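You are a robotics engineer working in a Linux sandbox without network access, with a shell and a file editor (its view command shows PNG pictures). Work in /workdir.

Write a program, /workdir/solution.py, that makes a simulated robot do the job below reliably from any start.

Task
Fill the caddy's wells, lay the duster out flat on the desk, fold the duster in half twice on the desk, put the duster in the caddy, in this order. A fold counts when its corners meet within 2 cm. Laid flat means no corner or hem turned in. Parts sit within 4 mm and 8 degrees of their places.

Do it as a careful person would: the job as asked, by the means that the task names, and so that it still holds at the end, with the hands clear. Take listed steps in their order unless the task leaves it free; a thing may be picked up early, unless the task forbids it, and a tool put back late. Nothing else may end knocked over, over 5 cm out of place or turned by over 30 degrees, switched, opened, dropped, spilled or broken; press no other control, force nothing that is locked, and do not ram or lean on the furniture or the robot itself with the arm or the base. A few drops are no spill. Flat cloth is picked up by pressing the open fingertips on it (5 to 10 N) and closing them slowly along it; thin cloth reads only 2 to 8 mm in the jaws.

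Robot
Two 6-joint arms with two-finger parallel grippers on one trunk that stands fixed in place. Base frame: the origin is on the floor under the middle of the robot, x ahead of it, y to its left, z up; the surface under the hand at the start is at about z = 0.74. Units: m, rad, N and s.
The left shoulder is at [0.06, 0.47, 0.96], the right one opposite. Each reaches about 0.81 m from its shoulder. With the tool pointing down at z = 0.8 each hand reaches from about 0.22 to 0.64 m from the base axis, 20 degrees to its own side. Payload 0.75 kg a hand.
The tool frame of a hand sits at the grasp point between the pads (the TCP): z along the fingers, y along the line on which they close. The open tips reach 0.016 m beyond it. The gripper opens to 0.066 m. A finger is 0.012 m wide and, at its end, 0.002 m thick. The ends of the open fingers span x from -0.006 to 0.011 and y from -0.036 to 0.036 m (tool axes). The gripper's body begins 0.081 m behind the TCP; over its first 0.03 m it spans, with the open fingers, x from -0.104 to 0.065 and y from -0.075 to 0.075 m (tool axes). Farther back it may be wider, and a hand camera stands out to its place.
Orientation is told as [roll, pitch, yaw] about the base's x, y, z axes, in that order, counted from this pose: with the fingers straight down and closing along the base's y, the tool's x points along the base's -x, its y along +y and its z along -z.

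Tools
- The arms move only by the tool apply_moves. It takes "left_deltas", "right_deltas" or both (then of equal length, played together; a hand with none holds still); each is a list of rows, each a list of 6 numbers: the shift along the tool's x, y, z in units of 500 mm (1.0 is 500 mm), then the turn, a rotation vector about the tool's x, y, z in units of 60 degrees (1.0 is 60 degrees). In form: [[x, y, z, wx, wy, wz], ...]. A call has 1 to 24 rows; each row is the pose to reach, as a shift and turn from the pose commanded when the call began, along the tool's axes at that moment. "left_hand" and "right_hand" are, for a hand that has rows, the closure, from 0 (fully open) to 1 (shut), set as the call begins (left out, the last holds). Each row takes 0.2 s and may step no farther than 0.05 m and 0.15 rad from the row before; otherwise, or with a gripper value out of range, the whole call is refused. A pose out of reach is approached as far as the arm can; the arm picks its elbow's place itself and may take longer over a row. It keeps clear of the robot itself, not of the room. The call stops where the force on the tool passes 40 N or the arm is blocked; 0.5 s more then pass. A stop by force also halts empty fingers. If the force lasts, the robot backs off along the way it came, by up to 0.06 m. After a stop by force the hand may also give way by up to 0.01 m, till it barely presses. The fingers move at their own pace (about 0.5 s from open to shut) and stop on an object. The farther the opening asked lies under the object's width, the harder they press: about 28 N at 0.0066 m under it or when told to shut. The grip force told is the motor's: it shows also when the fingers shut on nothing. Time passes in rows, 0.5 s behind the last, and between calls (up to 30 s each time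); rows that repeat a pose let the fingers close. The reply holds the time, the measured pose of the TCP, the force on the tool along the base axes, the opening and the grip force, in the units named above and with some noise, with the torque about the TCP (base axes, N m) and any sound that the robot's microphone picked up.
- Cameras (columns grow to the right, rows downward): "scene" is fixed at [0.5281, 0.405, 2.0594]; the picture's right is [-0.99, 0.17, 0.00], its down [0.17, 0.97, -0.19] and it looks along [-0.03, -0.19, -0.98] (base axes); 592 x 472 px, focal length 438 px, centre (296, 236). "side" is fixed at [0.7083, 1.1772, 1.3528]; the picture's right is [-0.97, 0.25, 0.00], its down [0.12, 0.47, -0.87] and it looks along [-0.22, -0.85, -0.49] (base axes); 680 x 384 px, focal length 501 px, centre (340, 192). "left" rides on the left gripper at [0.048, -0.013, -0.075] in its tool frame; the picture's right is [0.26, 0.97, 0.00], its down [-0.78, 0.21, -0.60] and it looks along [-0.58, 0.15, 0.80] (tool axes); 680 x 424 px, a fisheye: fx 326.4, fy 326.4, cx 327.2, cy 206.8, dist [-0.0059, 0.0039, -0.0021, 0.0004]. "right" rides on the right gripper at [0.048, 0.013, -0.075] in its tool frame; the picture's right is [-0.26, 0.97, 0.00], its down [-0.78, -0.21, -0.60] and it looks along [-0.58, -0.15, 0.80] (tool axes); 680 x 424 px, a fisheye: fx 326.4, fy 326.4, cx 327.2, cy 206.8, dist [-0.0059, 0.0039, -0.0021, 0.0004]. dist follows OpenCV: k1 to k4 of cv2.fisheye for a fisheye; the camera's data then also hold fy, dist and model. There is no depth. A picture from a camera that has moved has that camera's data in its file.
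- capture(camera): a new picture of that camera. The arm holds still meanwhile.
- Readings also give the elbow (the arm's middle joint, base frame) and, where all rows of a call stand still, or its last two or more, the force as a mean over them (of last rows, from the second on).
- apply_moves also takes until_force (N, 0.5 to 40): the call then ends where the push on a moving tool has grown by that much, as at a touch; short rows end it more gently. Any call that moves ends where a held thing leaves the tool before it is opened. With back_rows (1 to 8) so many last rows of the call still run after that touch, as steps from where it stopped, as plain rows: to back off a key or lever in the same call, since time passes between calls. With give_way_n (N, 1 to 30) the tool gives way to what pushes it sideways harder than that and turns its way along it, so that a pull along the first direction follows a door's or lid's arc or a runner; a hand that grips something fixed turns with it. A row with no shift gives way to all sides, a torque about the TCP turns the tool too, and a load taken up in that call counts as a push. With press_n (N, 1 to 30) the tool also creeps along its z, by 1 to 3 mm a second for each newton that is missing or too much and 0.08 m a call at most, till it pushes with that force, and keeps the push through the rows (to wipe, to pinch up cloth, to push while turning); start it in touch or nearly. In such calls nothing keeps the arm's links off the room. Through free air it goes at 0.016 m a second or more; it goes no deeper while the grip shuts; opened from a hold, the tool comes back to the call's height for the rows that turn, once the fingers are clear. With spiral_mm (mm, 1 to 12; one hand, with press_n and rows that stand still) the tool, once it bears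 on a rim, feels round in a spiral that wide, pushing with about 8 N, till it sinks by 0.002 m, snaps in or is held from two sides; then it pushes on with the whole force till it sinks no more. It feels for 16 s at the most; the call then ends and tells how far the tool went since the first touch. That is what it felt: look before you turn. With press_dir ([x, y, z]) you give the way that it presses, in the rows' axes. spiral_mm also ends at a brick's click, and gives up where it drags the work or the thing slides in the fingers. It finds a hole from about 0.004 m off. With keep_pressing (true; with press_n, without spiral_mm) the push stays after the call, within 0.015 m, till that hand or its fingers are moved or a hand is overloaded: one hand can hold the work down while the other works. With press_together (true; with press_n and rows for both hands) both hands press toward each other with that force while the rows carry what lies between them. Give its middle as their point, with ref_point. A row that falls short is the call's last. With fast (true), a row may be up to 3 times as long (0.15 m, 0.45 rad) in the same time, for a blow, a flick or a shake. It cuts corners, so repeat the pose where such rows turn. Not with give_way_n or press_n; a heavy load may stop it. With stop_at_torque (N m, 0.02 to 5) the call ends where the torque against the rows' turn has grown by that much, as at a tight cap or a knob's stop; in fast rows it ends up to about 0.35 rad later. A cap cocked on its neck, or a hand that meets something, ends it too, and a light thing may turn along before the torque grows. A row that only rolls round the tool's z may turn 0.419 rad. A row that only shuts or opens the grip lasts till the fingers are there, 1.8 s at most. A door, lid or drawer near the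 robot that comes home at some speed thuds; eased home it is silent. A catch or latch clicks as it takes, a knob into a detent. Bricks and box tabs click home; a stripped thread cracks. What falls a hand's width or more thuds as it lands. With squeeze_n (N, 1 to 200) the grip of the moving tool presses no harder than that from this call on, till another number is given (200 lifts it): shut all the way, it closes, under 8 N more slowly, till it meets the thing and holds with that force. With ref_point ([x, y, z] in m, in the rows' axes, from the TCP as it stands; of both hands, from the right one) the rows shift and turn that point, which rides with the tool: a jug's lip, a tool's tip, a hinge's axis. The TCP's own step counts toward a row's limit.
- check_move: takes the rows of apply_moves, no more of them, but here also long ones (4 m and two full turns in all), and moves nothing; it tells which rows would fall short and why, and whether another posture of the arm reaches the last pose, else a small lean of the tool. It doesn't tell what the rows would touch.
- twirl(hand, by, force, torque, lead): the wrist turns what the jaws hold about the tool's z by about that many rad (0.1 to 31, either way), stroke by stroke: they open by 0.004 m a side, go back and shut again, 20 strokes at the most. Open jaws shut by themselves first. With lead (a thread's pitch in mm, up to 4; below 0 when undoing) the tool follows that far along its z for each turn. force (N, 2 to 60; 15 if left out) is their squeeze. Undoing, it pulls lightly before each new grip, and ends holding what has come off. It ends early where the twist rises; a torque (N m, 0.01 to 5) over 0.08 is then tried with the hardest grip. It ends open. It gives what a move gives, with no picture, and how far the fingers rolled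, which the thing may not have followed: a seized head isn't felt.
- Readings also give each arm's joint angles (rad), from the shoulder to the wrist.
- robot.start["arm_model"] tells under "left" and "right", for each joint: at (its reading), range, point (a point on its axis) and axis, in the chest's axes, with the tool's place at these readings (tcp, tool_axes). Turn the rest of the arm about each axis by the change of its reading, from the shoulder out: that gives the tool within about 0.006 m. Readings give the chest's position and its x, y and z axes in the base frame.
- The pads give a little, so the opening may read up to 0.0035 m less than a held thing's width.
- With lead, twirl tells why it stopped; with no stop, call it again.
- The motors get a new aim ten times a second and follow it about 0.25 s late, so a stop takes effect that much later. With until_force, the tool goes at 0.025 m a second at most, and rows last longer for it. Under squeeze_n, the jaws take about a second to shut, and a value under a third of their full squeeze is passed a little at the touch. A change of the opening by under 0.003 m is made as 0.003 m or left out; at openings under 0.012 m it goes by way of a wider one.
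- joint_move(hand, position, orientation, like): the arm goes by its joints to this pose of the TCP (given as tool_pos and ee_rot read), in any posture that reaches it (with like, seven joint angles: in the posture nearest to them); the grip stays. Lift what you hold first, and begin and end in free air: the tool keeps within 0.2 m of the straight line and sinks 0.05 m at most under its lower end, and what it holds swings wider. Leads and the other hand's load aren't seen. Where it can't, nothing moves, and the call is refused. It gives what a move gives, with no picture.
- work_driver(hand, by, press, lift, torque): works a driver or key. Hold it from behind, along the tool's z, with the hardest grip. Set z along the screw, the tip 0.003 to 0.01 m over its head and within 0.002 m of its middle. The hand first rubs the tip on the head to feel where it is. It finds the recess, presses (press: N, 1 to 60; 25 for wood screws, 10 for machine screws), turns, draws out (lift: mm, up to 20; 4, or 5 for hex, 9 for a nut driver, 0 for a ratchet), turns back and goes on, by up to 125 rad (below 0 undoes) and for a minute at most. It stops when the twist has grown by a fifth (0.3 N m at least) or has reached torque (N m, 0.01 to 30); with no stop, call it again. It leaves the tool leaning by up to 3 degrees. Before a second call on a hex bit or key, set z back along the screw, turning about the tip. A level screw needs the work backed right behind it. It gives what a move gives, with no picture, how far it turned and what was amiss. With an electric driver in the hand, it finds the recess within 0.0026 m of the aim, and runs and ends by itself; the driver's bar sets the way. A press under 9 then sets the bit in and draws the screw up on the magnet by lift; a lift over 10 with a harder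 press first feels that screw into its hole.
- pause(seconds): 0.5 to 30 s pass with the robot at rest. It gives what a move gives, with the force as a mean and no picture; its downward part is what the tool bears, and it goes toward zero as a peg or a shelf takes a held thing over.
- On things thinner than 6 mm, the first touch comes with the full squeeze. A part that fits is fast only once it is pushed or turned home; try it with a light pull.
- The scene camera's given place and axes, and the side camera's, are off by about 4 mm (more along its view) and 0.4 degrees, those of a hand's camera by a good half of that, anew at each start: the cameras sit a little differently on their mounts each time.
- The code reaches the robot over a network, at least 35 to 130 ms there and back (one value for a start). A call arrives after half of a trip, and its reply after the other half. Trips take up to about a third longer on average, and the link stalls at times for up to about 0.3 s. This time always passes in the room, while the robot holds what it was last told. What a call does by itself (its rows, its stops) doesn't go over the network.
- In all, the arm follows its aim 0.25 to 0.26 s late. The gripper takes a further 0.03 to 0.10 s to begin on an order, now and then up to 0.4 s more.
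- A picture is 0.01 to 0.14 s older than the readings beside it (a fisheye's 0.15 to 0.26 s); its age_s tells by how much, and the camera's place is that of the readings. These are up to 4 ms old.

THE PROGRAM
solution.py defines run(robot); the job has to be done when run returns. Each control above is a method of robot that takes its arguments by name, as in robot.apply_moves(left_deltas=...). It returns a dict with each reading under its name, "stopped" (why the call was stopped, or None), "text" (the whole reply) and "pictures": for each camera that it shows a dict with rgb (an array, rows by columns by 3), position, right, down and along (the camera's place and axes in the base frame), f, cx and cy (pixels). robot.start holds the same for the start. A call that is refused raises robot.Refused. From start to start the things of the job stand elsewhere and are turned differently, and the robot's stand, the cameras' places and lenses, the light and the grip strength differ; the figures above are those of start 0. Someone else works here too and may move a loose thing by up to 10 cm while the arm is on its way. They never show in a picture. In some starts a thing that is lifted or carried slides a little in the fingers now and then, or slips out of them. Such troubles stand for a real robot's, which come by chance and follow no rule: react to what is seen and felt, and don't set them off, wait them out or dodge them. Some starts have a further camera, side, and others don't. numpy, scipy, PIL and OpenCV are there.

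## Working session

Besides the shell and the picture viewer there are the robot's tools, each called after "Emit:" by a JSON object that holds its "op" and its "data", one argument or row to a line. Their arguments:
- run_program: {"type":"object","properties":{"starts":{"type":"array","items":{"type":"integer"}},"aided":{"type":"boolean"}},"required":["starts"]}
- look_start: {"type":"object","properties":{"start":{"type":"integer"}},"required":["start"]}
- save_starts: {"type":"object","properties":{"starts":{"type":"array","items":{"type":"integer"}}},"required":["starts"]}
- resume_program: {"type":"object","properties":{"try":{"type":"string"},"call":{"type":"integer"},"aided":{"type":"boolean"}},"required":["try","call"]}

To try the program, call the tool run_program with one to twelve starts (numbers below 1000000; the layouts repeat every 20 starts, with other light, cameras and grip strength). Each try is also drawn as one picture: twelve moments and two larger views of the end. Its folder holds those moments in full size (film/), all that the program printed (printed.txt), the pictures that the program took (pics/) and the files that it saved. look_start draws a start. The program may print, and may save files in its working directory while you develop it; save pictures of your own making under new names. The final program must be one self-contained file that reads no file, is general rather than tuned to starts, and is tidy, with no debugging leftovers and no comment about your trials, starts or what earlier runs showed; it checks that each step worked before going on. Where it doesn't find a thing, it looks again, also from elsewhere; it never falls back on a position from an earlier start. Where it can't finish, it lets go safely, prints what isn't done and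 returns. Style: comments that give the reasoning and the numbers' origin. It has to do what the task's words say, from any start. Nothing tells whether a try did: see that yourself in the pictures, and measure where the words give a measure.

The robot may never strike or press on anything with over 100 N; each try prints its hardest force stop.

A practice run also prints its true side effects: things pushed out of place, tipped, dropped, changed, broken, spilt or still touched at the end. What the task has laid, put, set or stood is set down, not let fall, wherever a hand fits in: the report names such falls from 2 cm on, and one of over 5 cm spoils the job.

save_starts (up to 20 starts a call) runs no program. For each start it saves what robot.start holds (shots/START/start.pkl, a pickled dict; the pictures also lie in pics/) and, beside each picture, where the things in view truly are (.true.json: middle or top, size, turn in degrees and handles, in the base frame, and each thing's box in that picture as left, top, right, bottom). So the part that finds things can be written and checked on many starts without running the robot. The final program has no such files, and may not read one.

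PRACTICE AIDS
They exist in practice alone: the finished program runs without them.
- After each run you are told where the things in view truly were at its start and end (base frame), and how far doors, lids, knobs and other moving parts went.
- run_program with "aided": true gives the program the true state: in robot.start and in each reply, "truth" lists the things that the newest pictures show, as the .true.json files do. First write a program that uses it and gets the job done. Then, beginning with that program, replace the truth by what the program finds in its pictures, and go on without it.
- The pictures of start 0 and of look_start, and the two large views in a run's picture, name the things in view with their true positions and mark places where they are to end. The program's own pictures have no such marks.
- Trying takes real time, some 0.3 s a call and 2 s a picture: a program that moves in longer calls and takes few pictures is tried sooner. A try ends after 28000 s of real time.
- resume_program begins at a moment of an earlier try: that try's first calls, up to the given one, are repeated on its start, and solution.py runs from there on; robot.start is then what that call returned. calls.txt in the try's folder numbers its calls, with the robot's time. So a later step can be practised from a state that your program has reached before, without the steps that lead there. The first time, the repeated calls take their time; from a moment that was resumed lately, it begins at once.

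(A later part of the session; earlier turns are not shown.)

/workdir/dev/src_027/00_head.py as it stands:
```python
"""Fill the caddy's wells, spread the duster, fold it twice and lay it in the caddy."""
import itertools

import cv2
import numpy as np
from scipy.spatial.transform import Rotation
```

```bash
cd /workdir && wc -l src/*.py dev/*.py && cat src/00_head.py src/10_geometry.py src/20_arms.py
```

```text
     8 src/00_head.py
   101 src/10_geometry.py
   241 src/20_arms.py
   189 src/30_camera.py
    50 src/35_solids.py
   192 src/40_survey.py
   113 src/45_outline.py
   188 src/47_things.py
   121 src/50_worker.py
   200 src/60_caddy.py
   301 src/65_fill.py
   200 src/70_pinch.py
   180 src/75_duster.py
   176 src/78_fold.py
    31 src/90_job.py
     7 dev/build.py
    95 dev/cloth_lib.py
    18 dev/crop.py
     7 dev/crop2.py
     4 dev/e.py
     4 dev/ed.py
    30 dev/exp1.py
    40 dev/exp10.py
    23 dev/exp11.py
    31 dev/exp12.py
    33 dev/exp13.py
    64 dev/exp14.py
    92 dev/exp16.py
    36 dev/exp2.py
    32 dev/exp3.py
    69 dev/exp4.py
    65 dev/exp5.py
    89 dev/exp6.py
    21 dev/exp7.py
    28 dev/exp8.py
    19 dev/exp9.py
    11 dev/fake.py
    51 dev/fit0.py
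    52 dev/fit1.py
    36 dev/fit2.py
    15 dev/item_crops.py
    17 dev/kin0.py
    16 dev/last.py
     3 dev/layouts.py
    71 dev/lib15.py
    34 dev/logger.py
     9 dev/mkres.py
    15 dev/mont.py
    23 dev/plot_lay.py
    35 dev/probe_lib.py
    28 dev/replay.py
    12 dev/showlog.py
  2291 dev/sol.py
     5 dev/state_020_start197.py
    21 dev/t_colours.py
     8 dev/t_drag.py
    10 dev/t_dry.py
    13 dev/t_dry2.py
    23 dev/t_dry3.py
     8 dev/t_dry4.py
    27 dev/t_fit.py
    18 dev/t_flat.py
    25 dev/t_fold.py
    12 dev/t_fold2.py
     4 dev/t_heaps.py
    13 dev/t_ins.py
    20 dev/t_ins2.py
    15 dev/t_ins3.py
    33 dev/t_ins4.py
    21 dev/t_outline.py
    10 dev/t_peek.py
    11 dev/t_pinch.py
    47 dev/t_plan.py
    16 dev/t_pleat.py
    14 dev/t_press.py
    16 dev/t_profile.py
    14 dev/t_scene.py
    18 dev/t_seq.py
    19 dev/t_shift.py
    11 dev/t_spot.py
    15 dev/t_spot2.py
    10 dev/t_stack.py
    23 dev/t_stow.py
    20 dev/t_top.py
     8 dev/t_why.py
    14 dev/t_yel.py
    26 dev/trace.py
     8 dev/truth.py
    16 dev/vis0.py
    54 dev/whole.py
     4 dev/zoom.py
  6467 total
"""Fill the caddy's wells, spread the duster, fold it twice and lay it in the caddy."""
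import copy
import itertools

import cv2
import numpy as np
from scipy.spatial.transform import Rotation

# ---------------------------------------------------------------------------------------------
# Geometry. Poses are 4 x 4 matrices, lengths are in m, angles in rad.
# ---------------------------------------------------------------------------------------------
UP = np.array([0.0, 0.0, 1.0])
DOWN_AXES = np.diag([-1.0, 1.0, -1.0])      # the tool's axes at roll = pitch = yaw = 0
DESK_Z = 0.74


class Trouble(Exception):
    """A step can't be done; the text tells which."""


def turn(vector):
    return cv2.Rodrigues(np.asarray(vector, float))[0]


def turn_vector(matrix):
    return Rotation.from_matrix(matrix).as_rotvec()


def about_z(angle):
    c, s = np.cos(angle), np.sin(angle)
    return np.array([[c, -s, 0], [s, c, 0], [0, 0, 1]])


def about_y(angle):
    c, s = np.cos(angle), np.sin(angle)
    return np.array([[c, 0, s], [0, 1, 0], [-s, 0, c]])


def pose(position, axes=np.eye(3)):
    matrix = np.eye(4)
    matrix[:3, :3], matrix[:3, 3] = axes, position
    return matrix


def nudge(six):
    """The pose of a small shift and rotation vector."""
    return pose(six[:3], turn(six[3:]))


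def on_desk(place):
    """The pose of a thing that stands on the desk at (x, y, yaw)."""
    return pose([place[0], place[1], DESK_Z], about_z(place[2]))


def inverse(matrix):
    return pose(-matrix[:3, :3].T @ matrix[:3, 3], matrix[:3, :3].T)


def carry(matrix, points):
    return np.asarray(points, float) @ matrix[:3, :3].T + matrix[:3, 3]


def shifted(matrix, shift):
    return pose(matrix[:3, 3] + shift, matrix[:3, :3])


def tool_axes(yaw, lean=0.0):
    """Fingers down, leaning their tips toward the heading yaw; they close across that heading."""
    return about_z(yaw) @ about_y(-lean) @ DOWN_AXES


def wrap(angle):
    return (angle + np.pi) % (2 * np.pi) - np.pi


def heading(vector):
    return np.arctan2(vector[1], vector[0])


def toward(angle):
    return np.array([np.cos(angle), np.sin(angle)])


def norm(vector):
    return np.linalg.norm(vector, axis=-1)


def unit(vector):
    return vector / (norm(vector)[..., None] + 1e-12)


def gap(a, b):
    """The distance and the angle between two poses."""
    cosine = (np.trace(a[:3, :3].T @ b[:3, :3]) - 1) / 2
    return norm(a[:3, 3] - b[:3, 3]), np.arccos(np.clip(cosine, -1, 1))


def between(a, b, part):
    spin = turn_vector(b[:3, :3] @ a[:3, :3].T)
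    return pose(a[:3, 3] + part * (b[:3, 3] - a[:3, 3]), turn(part * spin) @ a[:3, :3])


def line(a, b, step=0.03, count=None):
    """The poses of a straight move from a (left out) to b."""
    distance, angle = gap(a, b)
    count = count or max(1, int(np.ceil(max(distance / step, angle / 0.11))))
    return [between(a, b, k / count) for k in range(1, count + 1)]


# ---------------------------------------------------------------------------------------------
# The arms. The links' lengths and the joints' ranges are those of robot.start["arm_model"].
# ---------------------------------------------------------------------------------------------
UPPER_ARM, UPPER_ARM_KINK, FOREARM, HAND_LENGTH = 0.3059, 0.1965, 0.3, 0.2
JOINT_LOW = np.array([-3.0, -1.75, 0.33, -2.95, -1.75, -2.95])   # the elbow stays a little bent
JOINT_HIGH = np.array([3.0, 1.17, 3.0, 2.95, 2.1, 2.95])
FULL_OPENING = 0.066
TIP_LENGTH = 0.016                          # from the TCP to the fingers' ends


class Arm:
    """One arm. Its joint angles are counted as the right arm's; the left one is its mirror."""

    def __init__(self, name):
        self.name = name
        self.side = 1 if name == "left" else -1
        self.signs = np.array([-self.side, 1, 1, -self.side, 1, -self.side])
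        self.shoulder = np.array([0.06, 0.47 * self.side, 0.96])
        self.offsets = np.zeros(6)          # true minus read angles, found by the Survey
        self.aim = None                     # the pose that was last commanded
        self.aim_joints = None
        self.drift = np.zeros((2, 6))       # what lag() lacks, for falling and rising angles

    def note(self, reply):
        angles = np.array(reply[self.name + "_joint angles"])
        self.joints = angles[[0, 1, 3, 4, 5, 6]] * self.signs
        axes = Rotation.from_euler("xyz", reply[self.name + "_ee_rot"]).as_matrix() @ DOWN_AXES
        self.read = pose(reply[self.name + "_tool_pos"], axes)
        self.width = reply[self.name + "_width"]
        self.force = np.array(reply[self.name + "_force"])

    def links(self, joints):
        """The elbow's place, the wrist's place and the tool's pose."""
        base = about_z(joints[0])
        forearm = base @ about_y(joints[1] + joints[2])
        axes = forearm @ about_z(joints[3]) @ about_y(joints[4]) @ about_z(joints[5])
        elbow = self.shoulder + UPPER_ARM * (base @ about_y(joints[1] + UPPER_ARM_KINK))[:, 2]
        wrist = elbow + FOREARM * forearm[:, 2]
        return elbow, wrist, pose(wrist + HAND_LENGTH * axes[:, 2], axes)

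    def forward(self, joints):
        return self.links(joints)[2]

    def solve(self, target):
        """The true joint angles for a tool pose (elbow up, wrist bent down), or None."""
        reach = target[:3, 3] - HAND_LENGTH * target[:3, 2] - self.shoulder
        cosine = (reach @ reach - UPPER_ARM ** 2 - FOREARM ** 2) / (2 * UPPER_ARM * FOREARM)
        if abs(cosine) > 1:
            return None
        bend = np.arccos(cosine)
        rise = np.arctan2(norm(reach[:2]), reach[2]) - np.arctan2(
            FOREARM * np.sin(bend), UPPER_ARM + FOREARM * cosine)
        wrist = (about_z(heading(reach)) @ about_y(rise + bend)).T @ target[:3, :3]
        joints = np.array([heading(reach), rise - UPPER_ARM_KINK, bend + UPPER_ARM_KINK,
                           heading(wrist[:, 2]), np.arccos(np.clip(wrist[2, 2], -1, 1)),
                           np.arctan2(wrist[2, 1], -wrist[2, 0])])
        read = joints - self.offsets
        return joints if np.all((read > JOINT_LOW) & (read < JOINT_HIGH)) else None

    def reaches(self, *targets):
        """Whether the arm can go through these poses with a spare bend in elbow and wrist."""
        last = None
        for target in targets:
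            joints = self.solve(target)
            if joints is None or joints[2] < 0.48 or joints[4] < 0.3:
                return False
            if last is not None and np.abs(joints - last)[[3, 5]].max() > 2.2:
                return False                # the wrist would have to pass its end stop
            last = joints
        return True

    def over(self, target, z):
        """That pose raised to z, and drawn in if the arm is too short for it there (or None)."""
        inward = np.r_[unit((self.shoulder - target[:3, 3])[:2]), 0]
        raised = (shifted(target, UP * max(z - target[2, 3], 0) + inward * draw)
                  for draw in np.arange(0, 0.15, 0.01))
        return next((where for where in raised if self.reaches(where)), None)

    def arc(self, a, b, step=0.03):
        """The poses from a (left out) to b when all joints turn evenly; all are in reach."""
        first, last = self.solve(a), self.solve(b)
        if first is None or last is None:
            return line(a, b, step)
        count = max(len(line(a, b, step)), int(np.abs(last - first).max() / 0.13) + 1)
        return [self.forward(joints) for joints in np.linspace(first, last, count + 1)[1:]]

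    def correction(self, joints, offsets):
        """What turns a pose that is read at these angles into the true one."""
        return self.forward(joints + offsets) @ inverse(self.forward(joints))

    @property
    def pose(self):
        return self.correction(self.joints, self.offsets) @ self.read

    def lag(self, joints, way):
        """How far each joint rests from its command after turning this way (+1 or -1).

        Measured in free air: the shoulder sags and sticks the more, the farther the wrist is out.
        """
        out = norm((self.links(joints)[1] - self.shoulder)[:2])
        falling = np.array([0.002, 0.004 + 0.085 * out, 0.013, 0.002, 0.006, 0.006])
        rising = np.array([-0.002, -0.017 + 0.05 * out, -0.0045, -0.002, -0.002, -0.006])
        return np.where(way > 0, rising + self.drift[1], falling + self.drift[0])

    def commands(self, path, dead=0.0008):
        """Joint commands, a row for each true pose, that lead each joint by its friction."""
        at = self.solve(self.pose)
        at = self.joints if at is None else at - self.offsets
        command, rows = self.aim_joints, []
        self.ways = np.zeros(6)
        for target in path:
            if target is not None:
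                joints = self.solve(target)
                if joints is None:
                    raise Trouble(f"the {self.name} arm can't reach {target[:3, 3].round(2)}")
                joints = joints - self.offsets
                moves = np.abs(joints - at) > dead
                self.ways = np.where(moves, np.sign(joints - at), self.ways)
                command = np.where(moves, joints - self.lag(joints, joints - at), command)
                at = np.where(moves, joints, at)
            rows.append(command)
        self.goal_joints = at
        return rows

    def learn(self):
        """After a move in free air, take up part of what each joint has missed its goal by."""
        at = self.solve(self.pose)
        if at is not None:
            miss = np.clip(at - self.offsets - self.goal_joints, -0.008, 0.008)
            for row, way in enumerate((-1, 1)):
                self.drift[row] += np.where(self.ways == way, 0.75 * miss, 0)
            self.drift = np.clip(self.drift, -0.02, 0.02)


class Body:
    """Moves the arms to true poses."""

    def __init__(self, robot):
        self.robot = robot
        self.left, self.right = Arm("left"), Arm("right")
        self.arms = (self.left, self.right)
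        self.note(robot.start)
        for arm in self.arms:
            arm.aim, arm.aim_joints = arm.read, arm.joints

    def note(self, reply):
        for arm in self.arms:
            arm.note(reply)
        return reply["stopped"]

    def swing(self, arm, target):
        """Go by the joints, through free air. This also makes the commanded pose known anew."""
        commanded, arm.aim_joints = arm.aim_joints, arm.joints
        joints = arm.commands([target], dead=-1)[0]
        aim = arm.forward(joints)
        angles = Rotation.from_matrix(aim[:3, :3] @ DOWN_AXES).as_euler("xyz")
        try:
            stopped = self.note(self.robot.joint_move(
                hand=arm.name, position=aim[:3, 3].tolist(), orientation=angles.tolist(),
                like=np.insert(joints * arm.signs, 2, 0.0).tolist()))
        except self.robot.Refused:
            arm.aim_joints = commanded
            return self.follow({arm: arm.arc(arm.pose, target)})
        arm.aim, arm.aim_joints = (arm.read, arm.joints) if stopped else (aim, joints)
        return stopped

    def follow(self, paths, openings=None, rest=0, free=False, **options):
        """Lead the hands through true poses, one a row (None: stay). Tells why it was stopped."""
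        length = max(map(len, paths.values())) + rest
        stopped = self.play({arm: arm.commands(path + [None] * (length - len(path)))
                             for arm, path in paths.items()}, openings, **options)
        if free and not stopped:
            for arm in paths:
                arm.learn()
        return stopped

    def press(self, depths):
        """Lower the commands of hands that rest on something, so that they bear on it harder."""
        aims = {arm: arm.solve(shifted(arm.aim, -UP * depth)) for arm, depth in depths.items()}
        return self.play({arm: [arm.aim_joints if aim is None else aim] * 2
                          for arm, aim in aims.items()})

    def play(self, commands, openings=None, **options):
        """Send rows of joint commands."""
        joints = {arm: [arm.aim_joints] + rows for arm, rows in commands.items()}
        rows = {arm: [] for arm in commands}
        for k in range(max(map(len, commands.values()))):
            # A row may step 0.05 m and 0.15 rad; longer steps are split, for both hands alike.
            for parts in itertools.count(1):
                pieces = {arm: np.linspace(q[k], q[k + 1], parts + 1) for arm, q in joints.items()}
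                steps = [gap(arm.forward(a), arm.forward(b))
                         for arm, piece in pieces.items() for a, b in zip(piece, piece[1:])]
                if np.all(np.array(steps) < [0.048, 0.145]):
                    break
            for arm, piece in pieces.items():
                rows[arm] += list(piece[1:])
        for first in range(0, len(rows[arm]), 24):
            call, aims = dict(options), {}
            for arm in commands:
                aims[arm] = [arm.forward(q) for q in rows[arm][first:first + 24]]
                steps = [inverse(arm.aim) @ aim for aim in aims[arm]]
                call[arm.name + "_deltas"] = [
                    np.r_[s[:3, 3] / 0.5, turn_vector(s[:3, :3]) / (np.pi / 3)].tolist()
                    for s in steps]
                if first == 0 and openings and arm in openings:
                    call[arm.name + "_hand"] = float(np.clip(1 - openings[arm] / FULL_OPENING, 0, 1))
            stopped = self.note(self.robot.apply_moves(**call))
            for arm in commands:
                if stopped:                 # the robot then commands the pose that it reads
                    arm.aim, arm.aim_joints = arm.read, arm.joints
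                else:
                    arm.aim, arm.aim_joints = aims[arm][-1], rows[arm][first:first + 24][-1]
            if stopped:
                return stopped
        return None

    def go(self, targets, step=0.03, **options):
        """Move the hands in straight lines, arriving together."""
        count = max(len(line(arm.pose, target, step)) for arm, target in targets.items())
        return self.follow({arm: line(arm.pose, target, count=count)
                            for arm, target in targets.items()}, **options)

    def settle(self, targets, within=0.001, tries=3, **options):
        """Move in free air, and correct the move until the hands are there."""
        for _ in range(tries):
            stopped = self.go(targets, rest=1, free=True, **options)
            misses = [gap(arm.pose, target) for arm, target in targets.items()]
            if stopped or all(d < within and a < 0.006 + 4 * within for d, a in misses):
                break
        return stopped

    def sink(self, arm, target, by=0.012):
        """Come down to a pose from above. Each joint then turns the same way as the last time, and
        as it will farther down, so that its friction is the same and what learn() took up holds."""
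        above = shifted(target, UP * by)
        return self.go({arm: above}) or self.follow({arm: line(above, target, by / 3)}, rest=1, free=True)

    def grip(self, openings, rows=1, **options):
        return self.follow({arm: [None] * rows for arm in openings}, openings, **options)
```

```bash
cd /workdir && cat src/70_pinch.py src/78_fold.py
```

```text
# ---------------------------------------------------------------------------------------------
# Holding cloth. A hand's state is told as a key: its fingertips' x, y and height over the desk,
# its yaw, and the level rotation vector by which it is swung from hanging straight down.
# ---------------------------------------------------------------------------------------------
TIP = np.array([0.0025, 0, TIP_LENGTH])     # the middle of the fingers' ends, which are 17 mm long
INSET = 0.015                               # a pinch's middle is this far from a corner
HOVER = pose(-UP * 0.07)                    # from here a hand's camera sees the hem sharply


def hand_at(key):
    axes = turn([*key[4:], 0]) @ tool_axes(key[3])
    return pose(key[:3] + UP * (DESK_Z + 0.0085 * abs(axes[2, 0])) - axes @ TIP, axes)


def key_of(hand):
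    swing = unit(np.cross(hand[:3, 2], UP)) * np.arccos(np.clip(-hand[2, 2], -1, 1))
    tip = carry(hand, TIP) - UP * (DESK_Z + 0.0085 * abs(hand[2, 0]))
    return np.r_[tip, heading(-turn(-swing) @ hand[:3, 0]), swing[:2]]


class Pinch:
    """A way to set the open fingers on cloth. As they close, it buckles up between the pads."""

    def __init__(self, middle, inward, opening, step, marks):
        self.middle, self.inward, self.opening = middle, inward, opening
        self.inner, self.outer = (middle + side * inward * opening / 2 for side in (1, -1))
        self.roll = np.arcsin(step / opening)   # the inner finger stands higher by step
        self.marks = marks                  # where the hand's camera is to find the outline
        self.shift = np.zeros(2)            # from the scene camera's cloth to the hand camera's
        self.arm = self.yaw = self.lean = None

    @classmethod
    def at_edge(cls, edge, inward, depth, layers=1, mark=None):
        """One finger bears on the cloth, so deep from its edge, and draws all layers against the
        other, which stands on the desk 11 mm beside it."""
        return cls(edge + inward * (depth - 0.011) / 2, inward, depth + 0.011, layers * LAYER,
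                   [edge + 0.008 * inward if mark is None else mark])

    @classmethod
    def ridge(cls, middle, across, marks):
        """Both fingers bear on the cloth. At this opening they raise only the top layer."""
        return cls(middle, across, 0.042, 0, marks)

    def by(self, arm, yaw, lean):
        pinch = copy.copy(self)
        pinch.arm, pinch.yaw, pinch.lean = arm, yaw, lean
        return pinch

    def hand(self, height):
        axes = turn(np.r_[-left_of(self.inward), 0] * self.roll) @ tool_axes(self.yaw, self.lean)
        return hand_at(np.r_[self.middle + self.shift, height, key_of(pose((0, 0, 0), axes))[3:]])

    def in_reach(self):
        return self.arm.reaches(self.hand(0) @ HOVER, self.hand(0.02), self.hand(0), self.hand(-0.025))


class Pincher(Porter):
    doubted = None                          # where the duster lay when a hand's camera missed it

    def plan_pinch(self, arm, ways, ahead=None):
        """The best (cost, Pinch) that this arm can make of the ways (cost, Pinch).
        With ahead, the hand has to face that way."""
        best, solids = (np.inf, None), self.obstacles()
        for (extra, way), side in itertools.product(ways, (-1, 1)):
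            yaw = heading(way.inward) + side * np.pi / 2
            if (ahead is not None and toward(yaw) @ ahead <= 0) or desk_margin(self.survey.desk, way.outer) < 0.006:
                continue
            for lean in np.arange(0, 0.76, 0.05):
                pinch = way.by(arm, yaw, lean)
                if pinch.in_reach():
                    hands = [pinch.hand(0) @ HOVER, pinch.hand(0.02), pinch.hand(0)]
                    room = clearance(hand_points(pinch.opening), hands, solids)
                    cost = extra + lean + 0.1 * arm.solve(hands[2])[5] ** 2 + max(0.025 - room, 0) * 40
                    if room > 0.008 and cost < best[0]:
                        best = cost, pinch
                    if room > 0.025:
                        break
        return best

    def plan_corner(self, arm, tip, ahead=None, best_way=None):
        """A corner can be taken from any side between its two hems' normals."""
        ways = []
        for angle in heading(tip.inward) + np.linspace(-np.pi / 4, np.pi / 4, 5):
            along = left_of(toward(angle))
            edge = tip.xy + along * (along @ tip.inward) * np.sqrt(2) * INSET
            cost = 0.5 * abs(wrap(angle - heading(tip.inward if best_way is None else best_way)))
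            ways.append((cost, Pinch.at_edge(edge, toward(angle), 0.028)))
        return self.plan_pinch(arm, ways, ahead)

    def look_closely(self, arm, places, *search):
        """How far the outline at these places is from where the scene camera saw it, as this hand has it."""
        shot = self.survey.shoot(arm)
        shot.hide(self.others())
        shifts = [self.cloth.shift_seen(shot, self.survey.desk, place, *search) for place in places]
        return None if any(shift is None for shift in shifts) else np.mean(shifts, 0)

    def take(self, *pinches):
        """Pinch the cloth. Tells whether each hand holds it; if not, none does."""
        self.body.grip({pinch.arm: pinch.opening for pinch in pinches})
        for pinch in pinches:
            self.travel(pinch.arm, pinch.hand(0) @ HOVER)
            shift = self.look_closely(pinch.arm, pinch.marks)
            if shift is None:
                # The duster may have been moved. If the scene camera denies that, it is believed.
                before, self.doubted = self.doubted, self.cloth.middle
                if before is None or norm(before - self.doubted) > 0.004:
                    return False
            else:
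                pinch.shift = shift
            for _ in range(4):
                pinch.lean += 0 if pinch.in_reach() else 0.04
            if not pinch.in_reach():
                return False
        self.body.settle({pinch.arm: pinch.hand(0.024) for pinch in pinches}, 0.003, 2)
        # An arm yields by about 4.5 mm/N at 1 m from its shoulder. With its friction, the 5 to
        # 10 N that are needed read as 11 N.
        soft = {p.arm: 0.0045 * norm(p.middle - p.arm.shoulder[:2]) ** 2 for p in pinches}
        self.body.go({p.arm: p.hand(0.006 - 5 * soft[p.arm]) for p in pinches}, step=0.008, rest=1)
        for _ in range(4):
            if any(abs(arm.force[2] - 11) > 2.5 for arm in soft):
                self.body.press({arm: np.clip((11 - arm.force[2]) * soft[arm], -0.006, 0.01) for arm in soft})
        for _ in range(3):                  # the robot may stop the fingers as they rub on the desk
            if not self.body.grip({arm: 0 for arm in soft}, rows=3, squeeze_n=60) or max(
                    arm.width for arm in soft) < 0.015:
                break
            self.body.press({arm: np.clip((11 - arm.force[2]) * soft[arm], -0.006, 0.015) for arm in soft})
        if self.holding(soft):
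            return True
        self.let_go(soft)
        return False

    @staticmethod
    def holding(arms):
        """One layer reads about 2.5 mm, shut empty fingers 0."""
        return all(0.0008 < arm.width < 0.025 for arm in arms)

    def cloth_ways(self, keys, starts, step):
        """The poses through keys for each arm, all reaching them together; a key may leave out the
        swing. Where an arm is too short, its hand swings outward."""
        tracks = {}
        for arm in keys:
            track = np.vstack([key_of(starts[arm])] + [np.r_[key, 0, 0][:6] for key in keys[arm]])
            out = np.array([heading(key[:2] - arm.shoulder[:2]) for key in track])
            track[:, 3] = out + wrap(track[:, 3] - out)
            track[1:, 3] = np.clip(track[1:, 3], out[1:] - 2.6, out[1:] + 2.6)
            tracks[arm] = track
        steps = np.abs(np.diff(list(tracks.values()), axis=1))
        marks = np.r_[0, np.cumsum(np.maximum(norm(steps[..., :3]) / step, norm(steps[..., 3:]) / 0.12).max(0) + 1e-6)]
        rows, ways = np.linspace(0, marks[-1], int(marks[-1]) + 2)[1:], {}
        for arm, track in tracks.items():
            track = np.array([np.interp(rows, marks, column) for column in track.T]).T
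            outward = np.array([[0, 0, 0, 0, *-left_of(unit(key[:2] - arm.shoulder[:2]))] for key in track])
            needs = [next((swing for swing in np.arange(0, 1.6, 0.04) if arm.reaches(hand_at(key + swing * out))), None)
                     for key, out in zip(track, outward)]
            if None in needs:
                return None
            needs = (np.array(needs) - 0.07 * np.abs(rows[:, None] - rows)).max(1)
            ways[arm] = [hand_at(key) for key in track + needs[:, None] * outward]
            if any(arm.solve(hand) is None for hand in ways[arm]):
                return None
        return ways

    def lead(self, keys, step=0.025, rest=1):
        """Take held cloth through keys. Tells whether it got there with the cloth still held."""
        ways = self.cloth_ways(keys, {arm: arm.pose for arm in keys}, step)
        for _ in range(3 if ways else 0):
            stopped = self.body.follow(ways, rest=rest)
            if not stopped or "force" in stopped or not self.holding(keys):
                return not stopped and self.holding(keys)
            # The robot takes thin cloth that settles in the jaws for lost, and stops.
            row = np.argmin(sum(norm(np.array(way)[:, :3, 3] - arm.pose[:3, 3]) for arm, way in ways.items()))
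            ways = {arm: way[row:] for arm, way in ways.items()}
        return False

    def let_go(self, arms, away=(0, 0), rise=0.04):
        """Open a little and rise, drawing away so that the pinched flap sinks outward."""
        self.body.grip({arm: min(arm.width + 0.026, FULL_OPENING) for arm in arms})
        keys = {arm: [key_of(arm.pose)[:4] + [*away, up, 0] for up in (rise, 0.09)] for arm in arms}
        self.body.follow(self.cloth_ways(keys, {arm: arm.pose for arm in arms}, 0.02)
                         or {arm: line(arm.pose, arm.over(arm.pose, 0.85)) for arm in arms})

    def give_up(self, arms):
        """Bring down what is still held, clear of the caddy, and let it go."""
        holders = [arm for arm in arms if self.holding([arm])]
        for arm in arms:
            if arm not in holders:
                self.let_go([arm])
                self.park(arm)
        keys = {arm: key_of(arm.pose)[:4] for arm in holders}
        if any(key[2] > 0.03 or key[1] < self.flat_y - 0.2 for key in keys.values()):
            middle = np.mean([key[1] for key in keys.values()])
            for arm, (x, y, height, yaw) in keys.items():
                high = max(height, 0.3 * (y < self.flat_y - 0.2))
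                y_end = self.flat_y + (y - middle if len(holders) > 1 else 0.1 * arm.side)
                keys[arm] = [[x, y, high, yaw], [0.53, y_end, high, yaw], [0.38, y_end, 0.012, yaw]]
            self.lead(keys)
        if holders:
            self.let_go(holders)


# ---------------------------------------------------------------------------------------------
# Folding and stowing the duster. Its corners are counted from the near right one, anticlockwise.
# ---------------------------------------------------------------------------------------------
CREASE_X = 0.36                             # of the first fold; a leaning hand has room before it


def leaning(way, angle):
    """The swing that leans a hand's body toward a way, so that its fingers trail."""
    return left_of(way) * angle


class Folder(Spreader):
    def slip_out(self, arms, way, angle):
        """Open a little, and draw the leaning fingers off the cloth along their length."""
        self.body.grip({arm: min(arm.width + 0.02, FULL_OPENING) for arm in arms})
        keys = {arm: [key_of(arm.pose) + [*(way * (back * np.sin(angle) + 0.01)), up, 0, 0, 0]
                      for back, up in ((0.04, 0.03), (0.06, 0.08))] for arm in arms}
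        self.body.follow(self.cloth_ways(keys, {arm: arm.pose for arm in arms}, 0.02)
                         or {arm: line(arm.pose, arm.over(arm.pose, 0.85)) for arm in arms})

    def fold_once(self):
        """Lift the flat duster by its middle line, so that its halves hang side by side, and draw
        it toward the robot as it comes down. Tells whether it was laid.

        The far half ends on top, and 8 mm too long unless the line is taken 4 mm farther out.
        The second fold's outer layer has a longer way round, and ends 21 mm behind the inner one.
        A line that is 3 mm askew at the hands shifts the top half 7 mm to the right, which shares
        that gap out between both ends.
        """
        corners = self.rectangle_seen()
        across, pinches = unit(corners[1] + corners[2] - corners[0] - corners[3]), []
        for arm, near, far in ((self.right, corners[0], corners[1]), (self.left, corners[3], corners[2])):
            inward = -left_of(across) * arm.side
            middle = (near + far) / 2 + 0.028 * inward + (0.0055 - 0.003 * arm.side) * across
            ridge = Pinch.ridge(middle, across, [near + 0.085 * inward, far + 0.085 * inward])
            pinches.append(self.plan_pinch(arm, [(0, ridge)], inward)[1])
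        if not all(pinches) or not self.take(*pinches):
            return False
        arms, way, lean = self.body.arms, np.array([-1.0, 0.0]), 0.55
        starts = {arm: key_of(arm.pose) for arm in arms}
        span = norm(starts[self.left][:2] - starts[self.right][:2])

        def keys(*marks):
            return {arm: [[CREASE_X + to_go, self.flat_y + arm.side * span / 2, height, -arm.side * np.pi / 2,
                           *(leaning(way, part * lean) + starts[arm][4:])] for to_go, height, part in marks]
                    for arm in arms}

        # At 0.17 the hems hang free. Upright fingers would hold the crease off the desk in the end.
        lift = {arm: [starts[arm] + [0, 0, up, 0, 0, 0] for up in (0.03, 0.17)] + hang
                for arm, hang in keys((0.2, 0.17, 0)).items()}
        if self.lead(lift, rest=3) and self.lead(keys((0.12, 0.125, 0.3), (0.04, 0.05, 1), (0, 0.016, 1)), 0.02):
            self.slip_out(arms, way, lean)
            return True
        self.give_up(arms)
        return False

    def plan_second_fold(self, corners):
        """The left hand, which alone reaches both ends, takes the left one by its middle. With a
        small bite it lies down well; the fingers then have to end 16.5 mm short of the right one.
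        Gives the Pinch and the keys of its way, or None."""
        arm, way, edge = self.left, unit(corners[0] - corners[3]), (corners[2] + corners[3]) / 2
        marks = corners + 0.01 * unit(corners.mean(0) - corners)
        end = edge + way * (((corners[0] + corners[1]) / 2 - edge) @ way - 0.0165)
        _, pinch = self.plan_pinch(arm, [(0, Pinch.at_edge(edge, way, 0.019, 2, marks[2]))], left_of(way))
        if pinch is None:
            return None
        # The arc stays inside the circle about the crease, so the lower half isn't pulled along.
        keys = np.array(
            [[*(pinch.middle + gone * way), height, pinch.yaw, 0, 0]
             for gone, height in ((0.008, 0.039), (0.05, 0.099), (0.125, 0.124))]
            + [[*(end - to_go * way), height, pinch.yaw, *leaning(way, lean)] for to_go, height, lean in (
                (0.07, 0.099, 0.42), (0.025, 0.059, 0.7), (0, 0.031, 0.7), (0, 0.019, 0.7), (-0.036, 0.049, 0.7))])
        ways = self.cloth_ways({arm: keys}, {arm: pinch.hand(0)}, 0.02)
        if ways and clearance(hand_points(0.03), ways[arm], self.obstacles()) > 0.006:
            return pinch, keys[:-1], marks[1]
        return None

    def fold_again(self, pinch, keys, mark):
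        """Tells whether the left half was laid over the right one."""
        arm = pinch.arm
        if not self.take(pinch):
            return False
        if self.lead({arm: keys[:4] + [*pinch.shift, 0, 0, 0, 0]}, rest=2):
            # From here the corner that is to be met is in view.
            shift = self.look_closely(arm, [mark], pinch.shift - 0.002 * pinch.inward, 0.03)
            if self.lead({arm: keys[4:] + [*(pinch.shift if shift is None else shift), 0, 0, 0, 0]}, 0.015):
                self.slip_out([arm], pinch.inward, 0.7)
                return True
        self.give_up([arm])
        return False

    def plan_stow(self, corners):
        """The right hand takes all four layers at their free corners. Hung from there they can't
        slide on each other. It lets the opposite corner down into a corner of the tray and draws
        the duster out along the diagonal. Gives the Pinch, the keys and their way, or None."""
        arm, inward = self.right, unit(unit(corners[0] - corners[1]) + unit(corners[2] - corners[1]))
        _, pinch = self.plan_pinch(arm, [(0, Pinch.at_edge(corners[1], inward, 0.05, 4))])
        best, caddy = (np.inf, None), self.survey.caddy
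        # A little toward the wells, so that a finger still fits between it and the opposite wall.
        middle = carry(on_desk(caddy), [*TRAY_MIDDLE, 0] + np.array([0, 0.005, 0]))[:2]
        for k, lean in itertools.product(range(4), (0.35, 0.1)) if pinch else ():
            way = toward(caddy[2] + np.pi / 4 + k * np.pi / 2)
            spin = heading(-way) - heading(inward)
            end = middle + about_z(spin)[:2, :2] @ (pinch.inner - corners.mean(0))
            yaw = key_of(pinch.hand(0))[3] + spin
            keys = np.array([[*(end - way * to_go), height, yaw, *leaning(way, part * lean)] for to_go, height, part in (
                (0.17, 0.235, 0), (0.165, 0.19, 0), (0.1, 0.13, 0.3), (0.025, 0.055, 1), (0, 0.025, 1),
                (-0.024, 0.055, 1))])
            ways = self.cloth_ways({arm: keys}, {arm: hand_at(keys[0])}, 0.02)
            if ways and abs(wrap(yaw - heading(end - arm.shoulder[:2]))) < 2.6:
                hands = ways[arm]
                room = clearance(hand_points(0.04), hands, self.others() + [STAND])
                # Swinging for reach twists the duster. Drawn away from the wells, it brushes their things.
                cost = (gap(hands[-1], hand_at(keys[-1]))[1] + 0.3 * np.arccos(-hands[2][2, 2]) + 0.15 * (k > 1)
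                        + max(0.025 - room, 0) * 30 + 0.04 * arm.solve(hands[-1])[5] ** 2 - lean)
                if room > 0.008 and cost < best[0]:
                    best = cost, (pinch, keys[:-1], way, lean)
        return best[1]

    def stow(self, pinch, keys, way, lean):
        """Tells whether the duster was let down over the tray."""
        arm, high = pinch.arm, 0.3          # from that height its lowest corner passes over the bottle
        if not self.take(pinch):
            return False
        x, y, _, yaw = key_of(arm.pose)[:4]
        over = [x, y] + 0.05 * pinch.inward
        lift = [[x, y, 0.03, yaw], [*over, 0.12, yaw], [*over, high, yaw], [*keys[0, :2], high, keys[0, 3]], keys[0]]
        if self.lead({arm: lift}, 0.03, rest=3) and self.lead({arm: keys[1:]}, 0.015):
            self.slip_out([arm], way, lean)
            return True
        self.give_up([arm])
        return False

    def lies_folded(self, layers):
        """Whether the outline is a half or a quarter of the duster's. Corners that miss each
        other make it longer by half as much or more."""
        corners = self.rectangle_seen(0.03)
        half = DUSTER_SIDE / 2
        return corners is not None and np.all(
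            np.abs(sides_of(corners) - [half, half * 4 / layers] * 2) < (0.014 if layers == 2 else 0.018))

    def go_on_from(self, layers, plan, act):
        """With the duster folded to so many layers, take the next step. If it lies badly for that,
        it is first slid to the nearest place that has 1.5 cm to spare. Tells whether it was taken."""
        for _ in range(5):
            self.see_duster(layers)
            if not self.lies_folded(layers):
                return False
            corners = self.rectangle_seen(0.03)
            steps = plan(corners)
            if steps is None:
                shifts = sorted(lattice((-0.12, -0.12), (0.12, 0.12), 0.03), key=norm)[1:]
                shift = next((shift + 0.015 * unit(shift) for shift in shifts if plan(corners + shift)
                              and plan(corners + shift + 0.015 * unit(shift))), None)
                if shift is None or not self.slide(self.cloth.middle + shift, layers):
                    return False
            elif act(*steps):
                return True
        return False

    def fold_and_stow(self):
        """Tells whether the duster has got from lying flat into the tray."""
        if not (self.fold_once() and self.go_on_from(2, self.plan_second_fold, self.fold_again)
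                and self.go_on_from(4, self.plan_stow, self.stow)):
            return False
        self.see_duster(5)                  # the tray's floor is as high as one more layer
        return self.lies_in_tray()

    def do_duster(self):
        for _ in range(6):
            self.spread()
            if self.fold_and_stow():
                return
            self.see_duster(2)
            self.shake_out() if self.cloth.area < 0.7 * DUSTER_SIDE ** 2 else self.spread_more()
        raise Trouble("the duster couldn't be folded and stowed neatly")
```

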